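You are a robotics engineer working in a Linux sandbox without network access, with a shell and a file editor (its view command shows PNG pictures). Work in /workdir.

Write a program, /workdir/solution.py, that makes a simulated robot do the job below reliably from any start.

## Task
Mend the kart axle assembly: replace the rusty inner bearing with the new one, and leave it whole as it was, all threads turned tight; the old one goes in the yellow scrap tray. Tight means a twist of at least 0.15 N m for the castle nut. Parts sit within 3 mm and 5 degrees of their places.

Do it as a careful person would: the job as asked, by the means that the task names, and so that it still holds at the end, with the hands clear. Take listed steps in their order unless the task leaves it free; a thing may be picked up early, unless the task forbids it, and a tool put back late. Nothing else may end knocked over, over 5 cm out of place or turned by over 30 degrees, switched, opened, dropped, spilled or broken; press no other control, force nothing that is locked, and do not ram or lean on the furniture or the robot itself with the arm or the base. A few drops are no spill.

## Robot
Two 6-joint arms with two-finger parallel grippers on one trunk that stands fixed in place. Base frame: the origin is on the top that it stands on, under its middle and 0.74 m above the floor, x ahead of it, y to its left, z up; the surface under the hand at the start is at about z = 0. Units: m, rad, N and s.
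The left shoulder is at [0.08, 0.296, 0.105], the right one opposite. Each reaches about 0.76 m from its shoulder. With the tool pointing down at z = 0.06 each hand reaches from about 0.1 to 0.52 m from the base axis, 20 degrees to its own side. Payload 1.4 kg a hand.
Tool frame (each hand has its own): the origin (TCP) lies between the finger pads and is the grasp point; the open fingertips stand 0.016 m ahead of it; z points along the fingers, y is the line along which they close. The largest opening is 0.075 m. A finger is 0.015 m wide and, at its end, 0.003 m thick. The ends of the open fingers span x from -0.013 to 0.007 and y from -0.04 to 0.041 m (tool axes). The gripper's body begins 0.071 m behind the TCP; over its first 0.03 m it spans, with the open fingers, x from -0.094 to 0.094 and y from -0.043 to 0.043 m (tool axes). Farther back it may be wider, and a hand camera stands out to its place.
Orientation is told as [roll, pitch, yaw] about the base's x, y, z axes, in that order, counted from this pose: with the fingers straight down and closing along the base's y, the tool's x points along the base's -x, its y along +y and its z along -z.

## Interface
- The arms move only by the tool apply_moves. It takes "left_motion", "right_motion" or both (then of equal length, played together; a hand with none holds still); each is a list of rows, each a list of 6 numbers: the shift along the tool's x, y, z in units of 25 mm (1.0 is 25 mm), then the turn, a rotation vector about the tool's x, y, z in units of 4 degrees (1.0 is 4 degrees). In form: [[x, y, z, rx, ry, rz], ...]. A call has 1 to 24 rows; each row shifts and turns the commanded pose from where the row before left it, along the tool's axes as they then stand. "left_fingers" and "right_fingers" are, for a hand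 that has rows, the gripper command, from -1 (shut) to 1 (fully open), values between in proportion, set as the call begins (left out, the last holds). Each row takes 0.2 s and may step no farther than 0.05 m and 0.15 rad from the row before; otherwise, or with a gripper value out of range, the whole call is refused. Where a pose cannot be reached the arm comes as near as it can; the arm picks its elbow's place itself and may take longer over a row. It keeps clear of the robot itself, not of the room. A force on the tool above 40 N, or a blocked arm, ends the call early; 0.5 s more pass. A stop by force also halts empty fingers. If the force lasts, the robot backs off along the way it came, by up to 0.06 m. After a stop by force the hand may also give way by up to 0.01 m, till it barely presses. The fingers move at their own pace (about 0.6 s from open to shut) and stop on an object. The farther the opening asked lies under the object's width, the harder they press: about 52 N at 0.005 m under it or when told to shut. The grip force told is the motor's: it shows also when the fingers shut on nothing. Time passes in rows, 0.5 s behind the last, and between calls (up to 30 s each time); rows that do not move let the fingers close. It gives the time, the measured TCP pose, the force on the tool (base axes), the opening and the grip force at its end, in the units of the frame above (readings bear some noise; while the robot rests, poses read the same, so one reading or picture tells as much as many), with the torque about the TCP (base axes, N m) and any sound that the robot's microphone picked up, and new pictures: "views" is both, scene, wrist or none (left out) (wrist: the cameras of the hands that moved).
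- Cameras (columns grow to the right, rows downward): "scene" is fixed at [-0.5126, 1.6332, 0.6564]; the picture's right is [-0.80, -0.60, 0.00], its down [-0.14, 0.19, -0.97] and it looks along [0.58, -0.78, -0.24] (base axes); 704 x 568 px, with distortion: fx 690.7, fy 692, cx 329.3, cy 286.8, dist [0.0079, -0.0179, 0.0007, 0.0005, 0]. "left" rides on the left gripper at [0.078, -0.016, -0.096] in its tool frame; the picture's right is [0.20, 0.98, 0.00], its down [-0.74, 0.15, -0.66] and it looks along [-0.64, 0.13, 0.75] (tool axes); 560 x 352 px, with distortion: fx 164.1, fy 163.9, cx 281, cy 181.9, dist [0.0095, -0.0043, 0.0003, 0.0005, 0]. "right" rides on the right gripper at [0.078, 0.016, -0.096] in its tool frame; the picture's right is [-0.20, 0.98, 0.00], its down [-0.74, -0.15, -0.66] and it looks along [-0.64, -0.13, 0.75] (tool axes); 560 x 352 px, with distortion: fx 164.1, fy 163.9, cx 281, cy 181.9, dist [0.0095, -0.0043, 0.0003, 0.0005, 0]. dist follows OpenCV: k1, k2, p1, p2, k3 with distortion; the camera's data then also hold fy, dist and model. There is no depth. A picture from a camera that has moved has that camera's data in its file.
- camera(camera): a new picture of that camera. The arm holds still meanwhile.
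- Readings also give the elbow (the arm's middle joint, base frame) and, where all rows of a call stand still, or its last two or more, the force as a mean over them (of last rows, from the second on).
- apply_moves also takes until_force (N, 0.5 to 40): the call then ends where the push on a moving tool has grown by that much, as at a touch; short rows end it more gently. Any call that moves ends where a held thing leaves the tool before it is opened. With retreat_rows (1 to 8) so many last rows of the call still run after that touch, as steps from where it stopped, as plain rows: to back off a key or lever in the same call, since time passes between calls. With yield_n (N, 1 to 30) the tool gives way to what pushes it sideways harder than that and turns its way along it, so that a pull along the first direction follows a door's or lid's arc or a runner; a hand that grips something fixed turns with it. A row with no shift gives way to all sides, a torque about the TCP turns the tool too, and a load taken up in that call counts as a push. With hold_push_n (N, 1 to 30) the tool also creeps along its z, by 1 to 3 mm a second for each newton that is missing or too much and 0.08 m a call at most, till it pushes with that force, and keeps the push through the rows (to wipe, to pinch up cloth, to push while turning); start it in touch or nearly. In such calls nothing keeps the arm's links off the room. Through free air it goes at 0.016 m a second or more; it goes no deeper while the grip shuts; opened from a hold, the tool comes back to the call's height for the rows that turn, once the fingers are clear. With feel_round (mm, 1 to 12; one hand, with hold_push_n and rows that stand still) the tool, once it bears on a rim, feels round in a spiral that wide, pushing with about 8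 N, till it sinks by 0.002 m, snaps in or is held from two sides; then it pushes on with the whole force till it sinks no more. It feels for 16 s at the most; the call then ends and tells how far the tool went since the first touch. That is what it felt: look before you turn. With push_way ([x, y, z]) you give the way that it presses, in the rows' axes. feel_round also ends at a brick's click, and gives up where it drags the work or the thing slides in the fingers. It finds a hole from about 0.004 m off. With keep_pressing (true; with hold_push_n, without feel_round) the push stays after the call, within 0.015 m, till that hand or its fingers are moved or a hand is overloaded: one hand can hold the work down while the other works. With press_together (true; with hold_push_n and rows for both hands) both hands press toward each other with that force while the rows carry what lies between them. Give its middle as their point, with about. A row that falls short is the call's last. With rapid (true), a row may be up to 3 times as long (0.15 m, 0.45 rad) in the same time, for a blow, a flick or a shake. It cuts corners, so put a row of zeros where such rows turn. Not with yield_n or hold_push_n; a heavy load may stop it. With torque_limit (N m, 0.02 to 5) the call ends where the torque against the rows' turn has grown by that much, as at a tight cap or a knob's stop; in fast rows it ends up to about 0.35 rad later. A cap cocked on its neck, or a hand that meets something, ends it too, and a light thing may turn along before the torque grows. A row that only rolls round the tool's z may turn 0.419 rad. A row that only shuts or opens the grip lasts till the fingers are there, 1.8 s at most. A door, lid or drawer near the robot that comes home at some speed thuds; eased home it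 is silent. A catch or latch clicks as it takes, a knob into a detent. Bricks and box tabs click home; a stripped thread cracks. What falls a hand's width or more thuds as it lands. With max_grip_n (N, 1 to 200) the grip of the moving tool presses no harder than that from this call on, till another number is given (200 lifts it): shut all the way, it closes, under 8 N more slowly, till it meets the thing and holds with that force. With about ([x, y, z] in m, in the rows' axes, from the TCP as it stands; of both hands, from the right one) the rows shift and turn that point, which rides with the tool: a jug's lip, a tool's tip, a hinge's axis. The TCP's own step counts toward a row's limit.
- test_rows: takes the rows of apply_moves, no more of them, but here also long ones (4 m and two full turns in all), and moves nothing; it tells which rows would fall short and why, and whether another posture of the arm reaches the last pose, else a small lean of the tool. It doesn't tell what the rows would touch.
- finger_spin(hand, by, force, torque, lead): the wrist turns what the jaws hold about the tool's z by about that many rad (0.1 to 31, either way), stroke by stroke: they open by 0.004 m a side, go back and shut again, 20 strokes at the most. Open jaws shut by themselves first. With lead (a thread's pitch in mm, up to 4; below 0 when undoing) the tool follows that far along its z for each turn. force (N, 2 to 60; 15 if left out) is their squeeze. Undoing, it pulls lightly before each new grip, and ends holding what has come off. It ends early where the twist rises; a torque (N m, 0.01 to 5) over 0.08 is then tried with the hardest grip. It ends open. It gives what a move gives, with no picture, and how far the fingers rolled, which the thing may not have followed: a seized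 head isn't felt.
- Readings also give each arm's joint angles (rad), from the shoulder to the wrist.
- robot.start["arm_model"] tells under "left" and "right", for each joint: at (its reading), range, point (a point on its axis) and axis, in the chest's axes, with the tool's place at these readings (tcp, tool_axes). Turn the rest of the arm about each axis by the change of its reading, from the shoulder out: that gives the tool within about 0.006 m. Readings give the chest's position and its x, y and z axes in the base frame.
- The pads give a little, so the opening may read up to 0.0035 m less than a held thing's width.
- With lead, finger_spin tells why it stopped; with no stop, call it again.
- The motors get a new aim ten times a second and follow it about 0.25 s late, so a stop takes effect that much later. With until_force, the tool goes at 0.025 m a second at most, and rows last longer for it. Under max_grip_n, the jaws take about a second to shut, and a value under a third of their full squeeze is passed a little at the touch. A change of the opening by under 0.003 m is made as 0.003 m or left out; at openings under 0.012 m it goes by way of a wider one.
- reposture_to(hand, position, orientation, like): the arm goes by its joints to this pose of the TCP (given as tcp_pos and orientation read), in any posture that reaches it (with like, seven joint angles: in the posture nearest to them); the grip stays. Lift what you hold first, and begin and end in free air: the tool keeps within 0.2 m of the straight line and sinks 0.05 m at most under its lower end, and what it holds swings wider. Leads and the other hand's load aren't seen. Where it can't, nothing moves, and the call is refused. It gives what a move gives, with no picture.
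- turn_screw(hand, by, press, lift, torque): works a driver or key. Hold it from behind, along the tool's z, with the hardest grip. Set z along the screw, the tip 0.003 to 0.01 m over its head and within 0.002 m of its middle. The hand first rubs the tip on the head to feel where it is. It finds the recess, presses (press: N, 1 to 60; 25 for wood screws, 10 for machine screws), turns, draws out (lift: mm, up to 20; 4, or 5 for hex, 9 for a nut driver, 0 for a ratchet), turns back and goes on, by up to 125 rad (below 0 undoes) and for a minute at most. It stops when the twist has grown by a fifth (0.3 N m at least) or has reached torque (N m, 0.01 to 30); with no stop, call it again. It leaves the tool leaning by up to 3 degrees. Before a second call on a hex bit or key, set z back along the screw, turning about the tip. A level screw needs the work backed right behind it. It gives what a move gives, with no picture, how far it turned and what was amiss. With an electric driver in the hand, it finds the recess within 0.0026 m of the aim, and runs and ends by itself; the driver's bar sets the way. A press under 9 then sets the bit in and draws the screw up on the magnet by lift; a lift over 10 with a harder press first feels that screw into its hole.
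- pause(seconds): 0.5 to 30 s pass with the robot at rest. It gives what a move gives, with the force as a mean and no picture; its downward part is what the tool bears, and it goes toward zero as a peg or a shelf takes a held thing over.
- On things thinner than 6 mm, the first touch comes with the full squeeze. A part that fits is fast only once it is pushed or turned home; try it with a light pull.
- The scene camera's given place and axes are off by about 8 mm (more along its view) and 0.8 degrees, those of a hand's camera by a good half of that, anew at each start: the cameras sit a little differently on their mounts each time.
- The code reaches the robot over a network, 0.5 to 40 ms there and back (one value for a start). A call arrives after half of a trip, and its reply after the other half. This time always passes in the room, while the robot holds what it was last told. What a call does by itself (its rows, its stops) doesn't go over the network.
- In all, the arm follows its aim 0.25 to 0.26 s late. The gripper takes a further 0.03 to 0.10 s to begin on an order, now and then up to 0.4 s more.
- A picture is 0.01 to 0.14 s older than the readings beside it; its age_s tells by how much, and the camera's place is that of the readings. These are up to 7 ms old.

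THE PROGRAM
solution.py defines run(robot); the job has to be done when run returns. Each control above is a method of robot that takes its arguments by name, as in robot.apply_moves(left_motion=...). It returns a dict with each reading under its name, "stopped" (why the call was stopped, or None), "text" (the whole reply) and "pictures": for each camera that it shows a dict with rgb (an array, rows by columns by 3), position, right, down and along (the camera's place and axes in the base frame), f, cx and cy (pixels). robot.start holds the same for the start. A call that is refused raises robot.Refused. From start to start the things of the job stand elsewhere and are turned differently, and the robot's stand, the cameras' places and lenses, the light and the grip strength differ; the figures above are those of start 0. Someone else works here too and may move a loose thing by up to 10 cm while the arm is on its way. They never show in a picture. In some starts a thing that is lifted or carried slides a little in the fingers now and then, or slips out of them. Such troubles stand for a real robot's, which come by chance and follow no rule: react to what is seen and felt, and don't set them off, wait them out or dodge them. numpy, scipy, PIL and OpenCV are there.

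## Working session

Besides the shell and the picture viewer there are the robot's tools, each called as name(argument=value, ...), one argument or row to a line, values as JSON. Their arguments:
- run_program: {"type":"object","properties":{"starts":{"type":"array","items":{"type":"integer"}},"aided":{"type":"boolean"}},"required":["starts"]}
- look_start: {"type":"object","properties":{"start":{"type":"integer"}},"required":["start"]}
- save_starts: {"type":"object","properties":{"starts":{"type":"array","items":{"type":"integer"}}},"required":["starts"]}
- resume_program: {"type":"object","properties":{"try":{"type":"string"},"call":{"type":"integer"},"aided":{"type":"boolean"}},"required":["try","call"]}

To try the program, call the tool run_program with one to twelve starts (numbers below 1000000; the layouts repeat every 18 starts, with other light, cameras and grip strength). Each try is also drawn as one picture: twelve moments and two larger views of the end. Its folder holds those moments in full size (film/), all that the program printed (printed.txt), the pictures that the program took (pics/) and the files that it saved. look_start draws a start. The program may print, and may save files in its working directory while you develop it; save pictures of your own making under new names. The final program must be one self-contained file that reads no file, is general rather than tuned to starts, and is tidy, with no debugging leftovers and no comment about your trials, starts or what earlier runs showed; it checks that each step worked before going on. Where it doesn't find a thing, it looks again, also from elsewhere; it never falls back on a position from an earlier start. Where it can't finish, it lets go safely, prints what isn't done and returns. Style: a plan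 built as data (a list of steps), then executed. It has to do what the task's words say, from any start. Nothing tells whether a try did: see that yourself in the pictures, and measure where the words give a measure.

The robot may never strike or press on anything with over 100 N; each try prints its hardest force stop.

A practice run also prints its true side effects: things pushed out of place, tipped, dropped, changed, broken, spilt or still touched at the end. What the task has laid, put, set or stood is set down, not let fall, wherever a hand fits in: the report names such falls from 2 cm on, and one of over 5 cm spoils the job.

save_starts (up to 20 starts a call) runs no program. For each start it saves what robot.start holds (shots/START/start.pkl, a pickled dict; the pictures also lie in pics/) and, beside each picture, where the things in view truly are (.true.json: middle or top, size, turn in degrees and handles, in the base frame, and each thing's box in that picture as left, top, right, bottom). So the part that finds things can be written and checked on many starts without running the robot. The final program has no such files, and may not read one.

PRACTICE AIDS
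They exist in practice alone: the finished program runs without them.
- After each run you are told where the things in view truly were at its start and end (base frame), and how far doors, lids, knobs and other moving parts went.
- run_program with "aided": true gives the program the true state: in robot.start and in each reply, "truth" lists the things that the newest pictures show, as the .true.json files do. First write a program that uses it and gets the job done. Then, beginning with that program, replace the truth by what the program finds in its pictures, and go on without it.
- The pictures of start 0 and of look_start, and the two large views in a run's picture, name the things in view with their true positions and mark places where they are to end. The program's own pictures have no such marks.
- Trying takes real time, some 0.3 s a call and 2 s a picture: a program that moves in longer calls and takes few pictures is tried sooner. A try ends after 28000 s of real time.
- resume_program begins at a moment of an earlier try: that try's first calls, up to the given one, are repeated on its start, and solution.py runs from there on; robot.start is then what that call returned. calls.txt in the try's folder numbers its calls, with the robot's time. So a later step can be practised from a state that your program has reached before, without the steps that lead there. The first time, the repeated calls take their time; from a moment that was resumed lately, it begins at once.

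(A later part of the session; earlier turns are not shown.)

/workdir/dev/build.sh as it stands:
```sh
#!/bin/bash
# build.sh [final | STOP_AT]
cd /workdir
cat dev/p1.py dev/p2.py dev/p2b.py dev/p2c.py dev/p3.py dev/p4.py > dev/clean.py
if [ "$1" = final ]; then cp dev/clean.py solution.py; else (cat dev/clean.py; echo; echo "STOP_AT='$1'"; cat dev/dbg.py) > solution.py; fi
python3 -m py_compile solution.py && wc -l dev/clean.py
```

```bash
cd /workdir && cat runs/017_start3/trace.txt | cut -c1-220; for s in 0 1 2; do echo; grep '^#' runs/017_start$s/trace.txt | cut -c1-200; done
```

```text
# ===== draw_back
1 r 1.2 at [ 343.1 -257.   119.8] [-0.1 -1.8] lag [ 1.1 -2.3 -1.1] [-0.1  0.3 -0.1] F [5.0, 0.6, 2.1] Tz 0.06 w 75.0 rows 3 
2 r 2.5 at [ 287.8 -175.2  187.8] [28.4  7.7] lag [-0.5  0.1 -2.2] [-0.1  1.  -0.3] F [-0.2, -1.5, -2.6] Tz -0.03 w 75.0 rows 4 
3 l 3.6 at [340.3 257.7 117.8] [ 0.1 -1.3] lag [ 0.2  2.7 -0.7] [ 0.   0.2 -0.1] F [3.9, 0.2, 1.5] Tz -0.02 w 75.0 rows 3 
4 l 5.0 at [288.4 174.8 186.9] [-28.4   8.1] lag [ 0.2 -0.5 -3.1] [-0.2  0.7  0.2] F [1.5, -0.6, 1.0] Tz 0.06 w 75.0 rows 4 
# ===== find_assembly
5 r 7.3 at [ 206.8 -149.1  223.4] [45.5 14.6] lag [0.2 0.5 1.2] [ 0.2 -0.2 -0.2] F [1.6, 0.5, 0.8] Tz -0.03 w 75.0 rows 8 
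6 r picture
7 l 9.8 at [207.4 148.5 222.7] [-45.8  14.7] lag [ 0.9 -1.2 -0.4] [-0.6  0.  -0. ] F [1.9, -0.5, 1.1] Tz -0.02 w 75.0 rows 8 
8 l picture
# > rest 
9 l 11.2 at [ 23.5 226.4 218.5] [-45.9  14.2] lag [-1.6  0.6 -1.9] [ 0.   0.2 -0.2] F [-1.4, 1.4, -2.0] Tz -0.05 w 75.0 rows 3 
10 l 15.6 at [ 76.2 375.7 332.1] [ 0.  51.4] lag [-2.3  0.5  0.2] [0.3 0.1 0.3] F [-0.2, -0.8, 2.6] Tz 0.06 w 75.0 rows 18 
11 r 16.8 at [ 23.6 -73.6 219.1] [45.7 14.2] lag [-1.2 -0.4 -1. ] [-0.   0.2 -0.1] F [-0.9, -1.2, -3.1] Tz 0.03 w 75.0 rows 3 
# > calibrate 
12 r 18.8 at [-20.9 -40.1 191.4] [61.2 13.8] lag [ 0.  -0.6  0.4] [-0.5  0.3 -0.2] F [1.5, 1.8, 2.4] Tz 0.01 w 75.0 rows 7 
13 r 19.5 at [-20.9 -40.1 191.3] [61.2 13.8] lag [ 0.  -0.6  0.3] [-0.5  0.3 -0.2] F [2.1, 1.4, 1.9] Tz 0.0 w 75.0 rows 1 
14 r picture
15 r 20.7 at [-21.3 -40.2 191.8] [61.4 14. ] lag [ 0.  -0.9  0.8] [-0.3  0.2 -0.1] F [1.0, 2.0, 2.0] Tz -0.01 w 24.7 rows 1 
16 r picture
17 r 21.6 at [-20.7 -39.9 191.2] [61.2 14.1] lag [ 0.2 -0.3  0.2] [-0.2  0.1 -0.2] F [0.4, 0.9, 2.0] Tz 0.01 w 49.8 rows 1 
18 r picture
19 r 22.6 at [-20.8 -39.9 191.2] [61.2 14.1] lag [ 0.1 -0.3  0.2] [-0.2  0.1 -0.2] F [1.5, 0.5, 0.5] Tz 0.03 w 74.7 rows 1 
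#   seat share 0.89
20 r picture
#   stand share 0.98
21 r 24.8 at [  3.2   5.  189.4] [64.1 16.9] lag [-1.  -4.  -0.7] [-0.3  0.2 -0.7] F [-0.1, -3.3, -2.7] Tz -0.05 w 74.7 rows 6 
22 r picture
#   stand share 0.99
23 r 28.1 at [-80.4  16.6 173.7] [30.5  9.1] lag [0.6 0.5 2.9] [ 0.6 -0.2  0.1] F [0.8, 1.8, 2.0] Tz 0.05 w 74.7 rows 12 
24 r picture
#   stand share 0.98
25 r 33.2 at [ 64.6 -49.  169.6] [105.7   8.1] lag [ 0.7  1.7 -0.5] [-0.3 -0.5 -0. ] F [0.1, 0.4, 0.4] Tz -0.03 w 74.7 rows 21 
26 r picture
#   stand share 0.98
27 r 36.2 at [  65.4 -103.6   61.8] [66.  17.1] lag [-0.2  0.3  1.4] [-0.1  0.   0.4] F [0.5, 0.3, 0.1] Tz 0.05 w 74.7 rows 10 
28 r picture
#   stand share 0.79
29 r 39.7 at [-17.7 -39.2 123.3] [65.8  0.2] lag [-0.9  0.9  1.7] [0.4 0.3 0. ] F [0.7, 0.4, 1.1] Tz 0.07 w 74.7 rows 13 
30 r picture
#   stand share 0.99
31 r 42.0 at [ -0.1  -0.4 170.9] [66.5 19.8] lag [ 1.  -0.9  0.8] [-0.2 -0.  -0. ] F [1.0, 1.9, 1.7] Tz -0.02 w 74.7 rows 7 
32 r picture
#   stand share 0.97
#   = calibrate  -> list7
#   tray view 20 1.11 arr[118.4 229.2   0. ]
#   tray view 22 1.26 arr[111.8 225.5   0. ]
#   tray view 24 0.5 arr[128.7 183.3   0. ]
#   tray view 26 0.96 arr[ 95.5 223.    0. ]
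#   tray view 28 0.08 arr[124.7 145.3   0. ]
#   tray view 30 0.0 None
#   tray view 32 1.2 arr[115.  227.7   0. ]
#   find new bearing view 20 hint None -> [-58.9 126.4   0. ] 0.85
# ===== find_supplies
#   = is_allowed P[-55.1 124.4  78.2][152.   28.6] P[-55.1 124.4  18.2][152.   28.6] -> True
#   = choose_grip new bearing [-58.9 126.4   0. ] rusty bearing spacer hub outer bearing collar castle nut dust cap -> (right,2.6537,0.5)
#   = is_allowed P[113.2 223.9  83.7][64.8 28.6] P[113.2 223.9  23.7][64.8 28.6] -> True
#   = choose_grip rusty bearing [115.  227.7   4. ] rusty bearing spacer hub outer bearing collar castle nut dust cap tray -> (right,1.1309,0.5)
# ===== set_aside dust cap

# ===== draw_back
# ===== find_assembly
# > rest 
# > calibrate 
#   seat share 0.92
#   stand share 0.94
#   stand share 0.92
#   stand share 0.95
#   stand share 0.98
#   stand share 0.81
#   stand share 0.95
#   stand share 0.83
#   = calibrate  -> list7
#   tray view 20 0.8 arr[131.8 204.9   0. ]
#   tray view 22 0.75 arr[112.9 222.2   0. ]
#   tray view 24 0.59 arr[ 86.  248.8   0. ]
#   tray view 26 1.18 arr[109.4 219.7   0. ]
#   tray view 28 0.0 None
#   tray view 30 0.08 arr[ 87.9 168.3   0. ]
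#   tray view 32 0.68 arr[112.6 222.1   0. ]
#   find new bearing view 20 hint None -> [ -82.9 -101.7    0. ] 0.97
# ===== find_supplies
#   = is_allowed P[ -81.8 -105.8   78.2][104.1  28.6] P[ -81.8 -105.8   18.2][104.1  28.6] -> True
#   = choose_grip new bearing [ -82.9 -101.7    0. ] rusty bearing spacer hub outer bearing collar castle nut dust cap -> (right,1.8171,0.5)
#   = is_allowed P[106.9 216.3  83.7][53.  28.6] P[106.9 216.3  23.7][53.  28.6] -> True
#   = choose_grip rusty bearing [109.4 219.7   4. ] rusty bearing spacer hub outer bearing collar castle nut dust cap tray -> (right,0.9259,0.5)
# ===== set_aside dust cap

# ===== draw_back
# ===== find_assembly
# > rest 
# > calibrate 
#   seat share 0.92
#   stand share 0.98
#   stand share 0.95
#   stand share 0.94
#   stand share 0.97
#   stand share 0.72
#   stand share 0.88
#   stand share 0.9
#   = calibrate  -> list7
#   tray view 20 0.71 arr[134.4 204.5   0. ]
#   tray view 22 0.79 arr[131.3 204.3   0. ]
#   tray view 24 0.24 arr[ 82.7 265.6   0. ]
#   tray view 26 1.22 arr[108.9 224.    0. ]
#   tray view 28 0.01 arr[144.6 156.7   0. ]
#   tray view 30 0.13 arr[ 66.6 174.2   0. ]
#   tray view 32 0.84 arr[130.6 207.9   0. ]
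#   find new bearing view 20 hint None -> [-140.6   44.     0. ] 0.88
# ===== find_supplies
#   = is_allowed P[-141.3   39.8   78.2][80.6 28.6] P[-141.3   39.8   18.2][80.6 28.6] -> True
#   = choose_grip new bearing [-140.6   44.     0. ] rusty bearing spacer hub outer bearing collar castle nut dust cap -> (right,1.4068,0.5)
#   = is_allowed P[106.6 220.5  83.7][57.2 28.6] P[106.6 220.5  23.7][57.2 28.6] -> True
#   = choose_grip rusty bearing [108.9 224.    4. ] rusty bearing spacer hub outer bearing collar castle nut dust cap tray -> (right,0.9979,0.5)
# ===== set_aside dust cap

# ===== draw_back
# ===== find_assembly
# > rest 
# > calibrate 
#   seat share 0.93
#   stand share 0.96
#   stand share 0.94
#   stand share 0.99
#   stand share 0.99
#   stand share 0.77
#   stand share 0.95
#   stand share 0.91
#   = calibrate  -> list7
#   tray view 20 1.14 arr[107.7 224.1   0. ]
#   tray view 22 0.83 arr[107.8 216.1   0. ]
#   tray view 24 1.23 arr[109.1 223.4   0. ]
#   tray view 26 0.11 arr[117.5 161.8   0. ]
#   tray view 28 1.27 arr[114.2 224.3   0. ]
#   tray view 30 1.22 arr[110.1 226.    0. ]
#   tray view 32 0.78 arr[108.9 209.7   0. ]
#   find new bearing view 20 hint None -> None 
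#   find new bearing view 22 hint None -> None 
#   find new bearing view 24 hint None -> [ 113.6 -260.8    0. ] 0.7
# ===== find_supplies
#   = choose_grip new bearing [ 113.6 -260.8    0. ] rusty bearing spacer hub outer bearing collar castle nut dust cap -> (right,0.1872,0.5)
#   = is_allowed P[105.9 226.5  83.7][-6.7 28.6] P[105.9 226.5  23.7][-6.7 28.6] -> True
#   = choose_grip rusty bearing [110.1 226.    4. ] rusty bearing spacer hub outer bearing collar castle nut dust cap tray -> (left,-0.1176,0.5)
# ===== set_aside dust cap
```

View /workdir/runs/017_start3/film.png

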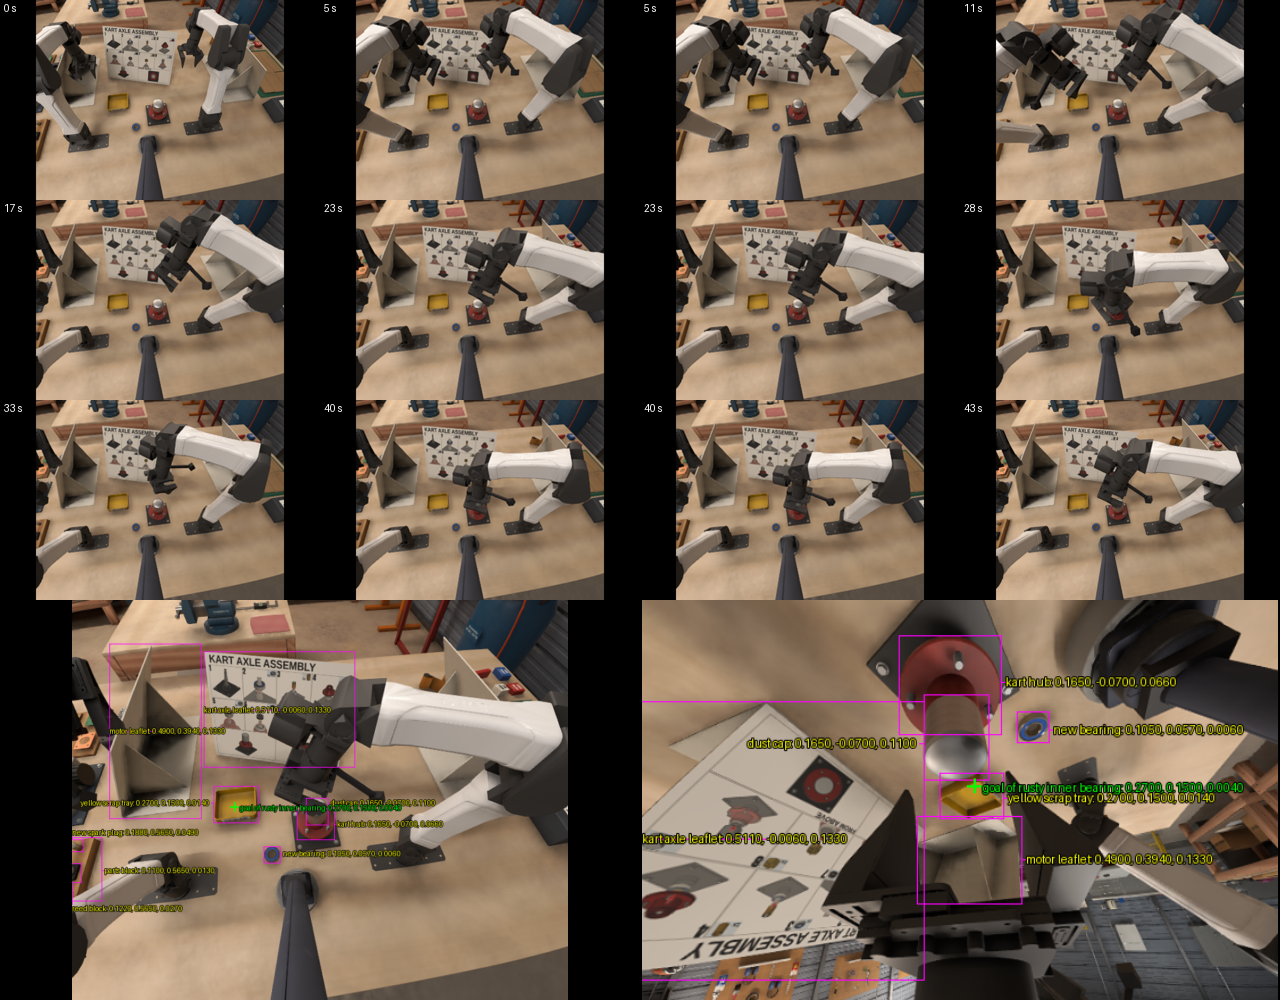

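```bash
cd /workdir && ls runs/017_start3/film && python3 -c "
import cv2,numpy as np,glob
fs=sorted(glob.glob('runs/017_start3/film/*'))
ims=[cv2.imread(f) for f in fs]; print([i.shape for i in ims][:2])
h,w=ims[0].shape[:2]
out=[np.clip(4*cv2.absdiff(ims[0],i).astype(int),0,255).astype(np.uint8)[:h//2+60] for i in (ims[1],ims[3],ims[4],ims[7],ims[8],ims[9])]
cv2.imwrite('tmp/s.png',np.vstack([np.hstack(out[:3]),np.hstack(out[3:])]))
"; dev/build.sh ""
```

```text
00_0s.png
01_5s.png
02_5s.png
03_11s.png
04_17s.png
05_23s.png
06_23s.png
07_28s.png
08_33s.png
09_40s.png
10_40s.png
11_43s.png
[(400, 640, 3), (400, 640, 3)]
1526 dev/clean.py
```

View /workdir/tmp/s.png

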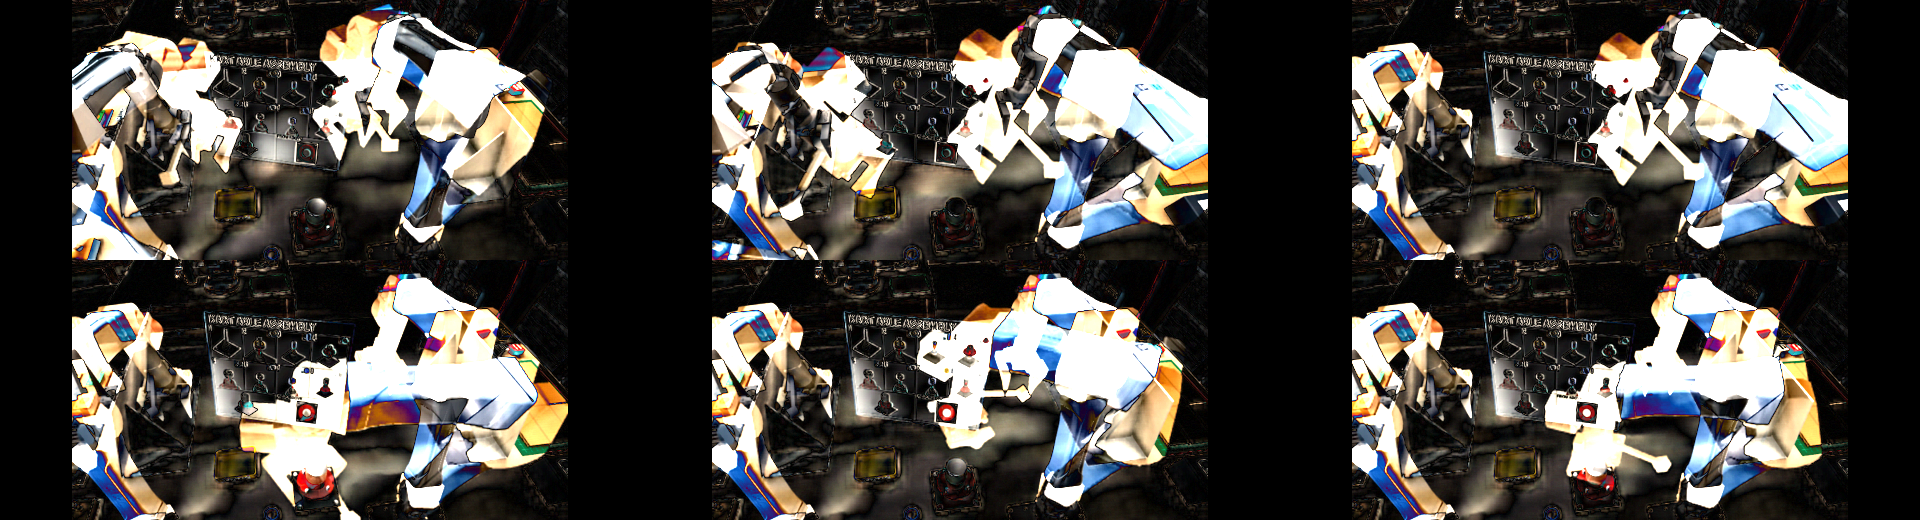

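run_program(
  starts=[1,6,2,4],
)

```text
start 1: the program ran to its end; ended at 993 s after 793 calls; force stops 0; side effects: none; picture: runs/018_start1/film.png
truly, at the start (base frame, m): new bearing middle [0.124, -0.026, 0.006], turned 114.0 degrees; kart hub middle [0.265, -0.07, 0.066], turned -90.0 degrees; dust cap middle [0.265, -0.07, 0.11], turned -90.0 degrees; yellow scrap tray top [0.37, 0.15, 0.004], turned -90.0 degrees; yellow scrap tray middle [0.37, 0.15, 0.014], turned -90.0 degrees; new spark plug middle [0.288, 0.565, 0.049], turned 180.0 degrees; reed block middle [0.222, 0.565, 0.027], turned 180.0 degrees; carton leaflet middle [0.49, -0.571, 0.133], turned 0.0 degrees; parts block middle [0.21, 0.565, 0.013], turned 180.0 degrees; motor leaflet middle [0.59, 0.391, 0.133], turned 180.0 degrees; small carburetor middle [0.135, 0.565, 0.064], turned 180.0 degrees; kart axle leaflet middle [0.601, -0.028, 0.133], turned -79.0 degrees; filter dish middle [0.3, 0.665, 0.006], turned 180.0 degrees; pleated filter middle [0.21, 0.665, 0.014], turned 180.0 degrees; filter cover middle [0.12, 0.655, 0.005], turned 180.0 degrees
truly, at the end (base frame, m): new bearing middle [0.265, -0.07, 0.042], turned 86.0 degrees; kart hub middle [0.265, -0.07, 0.066], turned -84.0 degrees; dust cap middle [0.265, -0.07, 0.11], turned -90.0 degrees; rusty inner bearing middle [0.378, 0.162, 0.01], turned -80.0 degrees; yellow scrap tray top [0.37, 0.15, 0.004], turned -90.0 degrees; yellow scrap tray middle [0.37, 0.15, 0.014], turned -90.0 degrees; new spark plug middle [0.288, 0.565, 0.049], turned 180.0 degrees; reed block middle [0.222, 0.565, 0.027], turned 180.0 degrees; small carburetor middle [0.135, 0.565, 0.064], turned 180.0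 degrees; parts block middle [0.21, 0.565, 0.013], turned 180.0 degrees; motor leaflet middle [0.59, 0.391, 0.133], turned 180.0 degrees; carton leaflet middle [0.49, -0.571, 0.133], turned 0.0 degrees
end 993s calls 777 cpu 38 [('r', True), ('l', False)]

start 6: the program ran to its end; ended at 917 s after 692 calls; force stops 0; side effects: none; picture: runs/018_start6/film.png
truly, at the start (base frame, m): new bearing middle [0.203, -0.173, 0.006], turned 59.0 degrees; kart hub middle [0.215, -0.02, 0.066], turned -90.0 degrees; dust cap middle [0.215, -0.02, 0.11], turned -90.0 degrees; yellow scrap tray top [0.32, 0.2, 0.004], turned -90.0 degrees; yellow scrap tray middle [0.32, 0.2, 0.014], turned -90.0 degrees; motor leaflet middle [0.54, 0.441, 0.133], turned 180.0 degrees; carton leaflet middle [0.44, -0.521, 0.133], turned 0.0 degrees; kart axle leaflet middle [0.52, -0.041, 0.133], turned -98.0 degrees; new spark plug middle [0.238, 0.615, 0.049], turned 180.0 degrees; reed block middle [0.172, 0.615, 0.027], turned 180.0 degrees; parts block middle [0.16, 0.615, 0.013], turned 180.0 degrees; finned cylinder middle [0.653, 0.626, 0.026], turned -174.0 degrees; small carburetor middle [0.085, 0.615, 0.064], turned 180.0 degrees
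truly, at the end (base frame, m): new bearing middle [0.215, -0.02, 0.042], turned 45.0 degrees; kart hub middle [0.214, -0.02, 0.066], turned -88.0 degrees; dust cap middle [0.214, -0.02, 0.11], turned -89.0 degrees; rusty inner bearing middle [0.327, 0.21, 0.01], turned -87.0 degrees; yellow scrap tray top [0.32, 0.2, 0.004], turned -90.0 degrees; yellow scrap tray middle [0.32, 0.2, 0.014], turned -90.0 degrees; carton leaflet middle [0.44, -0.521, 0.133], turned 0.0 degrees; motor leaflet middle [0.54, 0.441, 0.133], turned 180.0 degrees; new spark plug middle [0.238, 0.615, 0.049], turned 180.0 degrees; kart axle leaflet middle [0.52, -0.041, 0.133], turned -98.0 degrees
end 917s calls 676 cpu 36 [('r', True), ('l', False)]

start 2: the program ran to its end; ended at 797 s after 633 calls; force stops 0; side effects: none; picture: runs/018_start2/film.png
truly, at the start (base frame, m): new bearing middle [0.43, -0.232, 0.006], turned 141.0 degrees; kart hub middle [0.315, 0.03, 0.066], turned -90.0 degrees; dust cap middle [0.315, 0.03, 0.11], turned -90.0 degrees; yellow scrap tray top [0.42, 0.25, 0.004], turned -90.0 degrees; yellow scrap tray middle [0.42, 0.25, 0.014], turned -90.0 degrees; carton leaflet middle [0.54, -0.471, 0.133], turned 0.0 degrees; motor leaflet middle [0.64, 0.491, 0.133], turned 180.0 degrees; kart axle leaflet middle [0.62, 0.001, 0.133], turned -97.0 degrees; new spark plug middle [0.338, 0.665, 0.049], turned 180.0 degrees; reed block middle [0.272, 0.665, 0.027], turned 180.0 degrees; label feeder middle [0.23, -0.654, 0.038], turned 0.0 degrees; parts block middle [0.26, 0.665, 0.013], turned 180.0 degrees; small returns carton left top flap middle [0.43, -0.695, 0.01], turned to 0.0 degrees (shut 90.0, open 0.0); small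 returns carton front top flap middle [0.465, -0.691, 0.004], turned to 0.0 degrees (shut 90.0, open 0.0); small carburetor middle [0.185, 0.665, 0.064], turned 180.0 degrees
truly, at the end (base frame, m): bearing spacer tube middle [0.315, 0.03, 0.066], turned -91.0 degrees; kart hub middle [0.315, 0.031, 0.066], turned -91.0 degrees; flanged outer bearing middle [0.315, 0.03, 0.093], turned -91.0 degrees; axle collar middle [0.315, 0.03, 0.106], turned -44.0 degrees; castle nut middle [0.317, 0.151, 0.008], turned -1.0 degrees; dust cap middle [0.196, 0.03, 0.025], turned -107.0 degrees; rusty inner bearing middle [0.43, 0.25, 0.01], turned -53.0 degrees; yellow scrap tray top [0.42, 0.252, 0.004], turned -90.0 degrees; yellow scrap tray middle [0.42, 0.252, 0.014], turned -90.0 degrees; carton leaflet middle [0.54, -0.471, 0.133], turned 0.0 degrees
truly, parts that move: small returns carton left top flap turns from 90 (shut) to 0 (open) degrees: 0 at the start, 0 to 0 on the way, 0 at the end; small returns carton front top flap turns from 90 (shut) to 0 (open) degrees: 0 at the start, 0 to 0 on the way, 0 at the end; small returns carton back top flap turns from 90 (shut) to 0 (open) degrees: 0 at the start, 0 to 0 on the way, 0 at the end
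[311s #196] set_aside collar: Mishap('the fingers missed the collar')
[570s #398] mount new bearing: Mishap('the new bearing slipped out of the fingers')
[784s #611] mount collar: Mishap('no hand has room for the collar')
[786s #612] mount collar: Mishap('no hand has room for the collar')
[786s #613] mount collar: Mishap('no hand has room for the collar')
[788s #614] mount collar: Mishap('no hand has room for the collar')
[789s #615] mount collar: Mishap('no hand has room for the collar')
Stopped: no hand has room for the collar. Not done: fit the collar; screw the castle nut tight; press on the dust cap; take the hands clear
end 797s calls 618 cpu 46 [('l', True), ('r', True)]

start 4: the program ran to its end; ended at 1208 s after 1044 calls; force stops 0; side effects: none; picture: runs/018_start4/film.png
truly, at the start (base frame, m): new bearing middle [0.351, -0.28, 0.006], turned -118.0 degrees; kart hub middle [0.315, -0.07, 0.066], turned -90.0 degrees; dust cap middle [0.315, -0.07, 0.11], turned -90.0 degrees; yellow scrap tray top [0.42, 0.15, 0.004], turned -90.0 degrees; yellow scrap tray middle [0.42, 0.15, 0.014], turned -90.0 degrees; motor leaflet middle [0.645, 0.398, 0.133], turned 179.0 degrees; new spark plug middle [0.338, 0.565, 0.049], turned 180.0 degrees; reed block middle [0.272, 0.565, 0.027], turned 180.0 degrees; parts block middle [0.26, 0.565, 0.013], turned 180.0 degrees; carton leaflet middle [0.54, -0.571, 0.133], turned 0.0 degrees; small carburetor middle [0.185, 0.565, 0.064], turned 180.0 degrees; kart axle leaflet middle [0.625, -0.028, 0.133], turned -90.0 degrees; filter dish middle [0.35, 0.665, 0.006], turned 180.0 degrees; pleated filter middle [0.26, 0.665, 0.014], turned 180.0 degrees
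truly, at the end (base frame, m): kart hub middle [0.315, -0.07, 0.066], turned -91.0 degrees; dust cap middle [0.315, -0.07, 0.11], turned -90.0 degrees; rusty inner bearing middle [0.431, 0.161, 0.01], turned -81.0 degrees; yellow scrap tray top [0.42, 0.15, 0.004], turned -90.0 degrees; small carburetor middle [0.185, 0.565, 0.064], turned 180.0 degrees; yellow scrap tray middle [0.42, 0.15, 0.014], turned -90.0 degrees; new spark plug middle [0.338, 0.565, 0.049], turned 180.0 degrees; reed block middle [0.272, 0.565, 0.027], turned 180.0 degrees; parts block middle [0.26, 0.565, 0.013], turned 180.0 degrees
end 1208s calls 1026 cpu 47 [('r', True), ('l', False)]
```

```bash
cd /workdir && awk '/===== set_aside collar/,/===== set_aside outer/' runs/018_start2/trace.txt | cut -c1-200
```

```text
# ===== set_aside collar
# > take_off collar
184 l 301.6 at [ -1.8   2.5 170.5] [-45.9  17.6] lag [-1.   0.7  2.5] [-0.4 -0.2  0.4] F [-3.0, 3.6, -1.5] Tz 0.01 w 40.3 rows 10 
185 l picture
#   stand share 0.88
186 l 302.8 at [ -0.8   1.9 139.2] [-46.   16.8] lag [0.5 0.6 0.4] [0.3 0.3 0.4] F [2.6, -1.4, 2.2] Tz 0.03 w 40.3 rows 3 
187 l 303.5 at [ -0.7   1.5 134.4] [-46.1  16.9] lag [1.  0.6 0.3] [0.4 0.5 0.7] F [5.0, -4.9, 2.3] Tz 0.05 w 40.3 rows 1 
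188 l 304.4 at [ -0.9   1.7 127.2] [-46.2  16.8] lag [ 0.7  0.8 -2.1] [0.5 0.6 0.6] F [2.9, -3.2, 1.4] Tz 0.01 w 40.3 rows 2 
189 l 305.3 at [ -2.2   1.1 121.6] [-46.3  16.9] lag [-0.4  0.3 -1.8] [0.4 0.5 0.5] F [3.5, -2.8, 1.6] Tz -0.01 w 40.3 rows 2 
190 l 306.0 at [ -2.4   1.4 118.2] [-46.4  16.9] lag [-1.1  0.5 -1.8] [0.4 0.5 0.3] F [3.3, -2.3, 2.2] Tz 0.01 w 40.3 rows 1 
#   = lower P[ -1.3   1.3 119.2][-46.4  17.2] -> -0.001
191 l 306.8 at [ -2.9   1.1 117.8] [-46.7  16.9] lag [-2.   1.4 -2.9] [0.5 0.7 0.3] F [-1.0, -0.5, -0.6] Tz 0.04 w 40.3 rows 1 
192 l 307.5 at [ -1.4   1.2 118.3] [-46.5  17.1] lag [-2.9  0.1 -3.5] [0.6 0.7 0.1] F [0.9, -0.9, -0.2] Tz 0.02 w 40.3 rows 1 
193 l 308.2 at [ -1.3   1.3 118.3] [-46.5  17.1] lag [-3.   0.1 -4.3] [0.7 0.7 0. ] F [-0.9, -1.4, -1.2] Tz 0.01 w 40.3 rows 1 
194 l 308.9 at [ -1.2   1.3 118.4] [-46.5  17.1] lag [-2.9  0.1 -4.9] [0.8 0.7 0. ] F [-1.1, 1.4, -2.0] Tz 0.0 w 40.3 rows 1 
195 l 309.8 at [ -1.6   0.9 118.6] [-46.5  17.2] lag [-3.3 -0.3 -4.7] [ 0.6  0.9 -0. ] F [0.6, -0.6, -0.1] Tz -0.01 w 37.4 rows 1 
196 l 311.1 at [ -1.5   0.9 118.6] [-46.5  17.2] lag [-3.2 -0.3 -4.7] [ 0.6  0.9 -0. ] F [0.1, -2.3, -0.6] Tz 0.04 w 39.4 rows 1 
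# !! take_off collar Mishap('the fingers missed the collar')
# !!!! set_aside collar Mishap('the fingers missed the collar')
# > recover 
197 l 312.5 at [  0.2  -0.2 170.7] [-46.6  18.6] lag [-1.1 -0.9  1.7] [-0.4 -0.3 -0.1] F [-4.4, 3.6, -3.7] Tz 0.04 w 39.4 rows 4 
# > locate collar
198 l 313.8 at [-13.4  15.1 163.4] [-46.5   9.3] lag [-0.6 -0.5  3.4] [-0.5 -0.4 -0.4] F [1.5, -1.3, 1.3] Tz -0.03 w 74.6 rows 4 
199 l picture
#   find collar view 199 hint [0. 0. 0.] -> None 
200 l 316.1 at [-85.1 -37.7 162.9] [-60.8   8.9] lag [-1.  -0.3  2.9] [-0.3 -0.  -0. ] F [0.4, 0.6, 0.4] Tz -0.01 w 74.6 rows 7 
201 l picture
#   find collar view 201 hint [0. 0. 0.] -> None 
202 l 319.1 at [ 39.8  80.5 161.8] [-32.5   8.7] lag [-0.9 -0.4  1.9] [ 0.1 -0.2 -0.2] F [-0.8, -0.3, -0.8] Tz -0.01 w 74.6 rows 11 
203 l picture
#   find collar view 203 hint [0. 0. 0.] -> None 
204 l 322.3 at [-103.9  116.4  220.9] [-45.3  14.3] lag [ 4.6 -1.9  0.9] [-0.1  0.1  0.3] F [2.5, -0.6, 0.9] Tz 0.04 w 74.6 rows 11 
205 l picture
#   find collar view 205 hint [0. 0. 0.] -> None 
206 l 324.9 at [-67.3 175.7 218.9] [-26.3  14.3] lag [-0.6 -0.5 -1. ] [ 0.   0.  -0.2] F [-1.9, 0.2, -2.6] Tz -0.02 w 74.6 rows 8 
207 l picture
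#   find collar view 207 hint [0. 0. 0.] -> None 
208 l 328.8 at [-167.5   77.9  220.8] [-65.5  14.4] lag [ 1.3  0.8 -0.2] [-0.1 -0.   0.2] F [-0.9, 2.0, -2.4] Tz 0.01 w 74.6 rows 14 
209 l picture
#   find collar view 209 hint [0. 0. 0.] -> None 
210 l 332.8 at [ 28.  127.8 191.2] [-26.6  16.8] lag [-4.1 -0.2  0.9] [ 0.4  0.3 -0.5] F [-2.4, -0.1, -1.4] Tz 0.0 w 74.6 rows 15 
211 l picture
#   find collar view 211 hint [0. 0. 0.] -> None 
212 l 335.9 at [-63.5   1.9 189.1] [-54.1  17.1] lag [-1.1  1.1 -1. ] [-0.1  0.3  0.1] F [-0.2, 2.4, -1.4] Tz -0.05 w 74.6 rows 11 
213 l picture
#   find collar view 213 hint [0. 0. 0.] -> None 
# >> rest 
214 l 338.6 at [-107.9  114.7  221.2] [-46.1  14.3] lag [ 1.9 -2.4  0.2] [-0.   0.1 -0. ] F [1.4, -1.9, 2.2] Tz 0.02 w 74.6 rows 9 
215 l 343.0 at [-55.8 268.5 328.8] [ 0.  51.3] lag [-0.4  0.1 -1.3] [0.1 0.3 0. ] F [1.5, 1.5, 3.6] Tz -0.05 w 74.6 rows 18 
216 r 347.5 at [-109.  -179.1  221.2] [45.6 15.1] lag [0.6 1.1 1.3] [ 0.8 -0.4 -0.2] F [1.8, 1.8, 3.5] Tz 0.02 w 74.9 rows 18 
# >> calibrate 
217 r 350.2 at [-37.4 -49.1 192.5] [52.  14.8] lag [-0.6 -1.6  2.5] [ 0.4 -0.2 -0.2] F [1.4, 1.3, 2.1] Tz -0.02 w 74.9 rows 10 
218 r 350.9 at [-37.4 -49.  192.4] [52.  14.8] lag [-0.6 -1.5  2.4] [ 0.4 -0.2 -0.2] F [-1.2, 0.2, -0.1] Tz 0.01 w 74.9 rows 1 
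219 r picture
220 r 352.0 at [-37.4 -47.9 191.4] [52.1 14.8] lag [-0.6 -0.4  1.4] [ 0.4 -0.3 -0.1] F [1.0, 1.6, 1.9] Tz 0.06 w 25.3 rows 1 
221 r picture
222 r 353.0 at [-38.2 -47.8 190.4] [52.2 14.3] lag [-0.8 -0.8  0.4] [-0.   0.  -0.1] F [-0.1, -0.6, -0.8] Tz 0.01 w 50.2 rows 1 
223 r picture
224 r 353.9 at [-38.2 -47.8 190.4] [52.2 14.3] lag [-0.8 -0.8  0.4] [-0.   0.  -0.1] F [0.6, 0.4, 0.1] Tz 0.01 w 74.9 rows 1 
#   seat share 0.95
225 r picture
#   stand share 0.92
226 r 356.1 at [  7.7   4.8 192.6] [52.2 17.8] lag [ 1.  -2.7  2.7] [ 0.5 -0.3 -0.4] F [-3.2, -4.2, -3.1] Tz -0.06 w 74.9 rows 6 
227 r picture
#   stand share 0.98
228 r 359.0 at [-76.7  31.5 171.9] [19.3 13.9] lag [-0.6  0.1  1.9] [0.1 0.4 0.1] F [0.6, 1.6, 0.8] Tz 0.06 w 74.9 rows 10 
229 r picture
#   stand share 0.94
230 r 363.4 at [ 50.5 -62.2 167. ] [93.6 13.7] lag [-0.7  0.3 -3.1] [-0.7  0.4 -0.1] F [0.7, 0.6, -0.4] Tz -0.02 w 74.9 rows 17 
231 r picture
#   stand share 0.92
232 r 366.6 at [  17.8 -125.9   61.9] [53.6 16.9] lag [-0.4  0.2 -1.1] [0.  0.4 0.2] F [3.5, 2.9, 1.3] Tz 0.1 w 74.9 rows 11 
233 r picture
#   stand share 0.69
234 r 369.3 at [-53.5 -74.6 120.8] [52.3  0.4] lag [-0.3 -2.1 -0.2] [ 0.4 -0.1 -0.1] F [-1.6, -2.8, -1.4] Tz 0.01 w 74.9 rows 9 
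235 r picture
#   stand share 0.87
236 r 371.8 at [ -2.1  -3.5 173. ] [52.7 19.7] lag [-2.  -3.6  2.7] [-0.3  0.2 -0.2] F [-4.3, -7.1, -4.6] Tz -0.02 w 74.9 rows 8 
237 r picture
#   stand share 0.94
#   = calibrate  -> list7
238 r 373.4 at [-12.3 -17.3 163.9] [52.9  9. ] lag [ 0.2 -1.6  3.9] [ 0.3 -0.3 -0.1] F [3.7, 3.4, 2.0] Tz 0.03 w 74.9 rows 4 
239 r picture
#   find collar view 239 hint [0. 0. 0.] -> None 
240 r 375.7 at [-94.7  31.  163.4] [67.1  8.7] lag [ 1.3 -1.3  3.4] [ 0.1 -0.  -0.1] F [-1.3, -3.6, -2.4] Tz 0.01 w 74.9 rows 7 
241 r picture
#   find collar view 241 hint [0. 0. 0.] -> None 
242 r 378.8 at [ 55.6 -83.4 160.6] [39.1  8.8] lag [-0.9 -0.9  0.7] [ 0.1 -0.2  0.2] F [-2.1, -2.0, -0.3] Tz -0.01 w 74.9 rows 11 
243 r picture
#   find collar view 243 hint [0. 0. 0.] -> None 
244 r 382.2 at [ -96.4 -174.4  220.3] [45.3 14.2] lag [3.5 2.3 0.2] [-0.1  0.1 -0.3] F [1.7, -0.1, 1.7] Tz 0.0 w 74.9 rows 12 
245 r picture
#   find collar view 245 hint [0. 0. 0.] -> None 
246 r 384.7 at [ -57.5 -234.2  220.1] [26.3 14.4] lag [0.5 0.4 0.2] [ 0.  -0.1  0.2] F [-0.1, -0.3, -0.1] Tz 0.09 w 74.9 rows 8 
247 r picture
#   find collar view 247 hint [0. 0. 0.] -> [-13.5 -13.5   0. ] 0.45
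# ===== set_aside outer bearing
```

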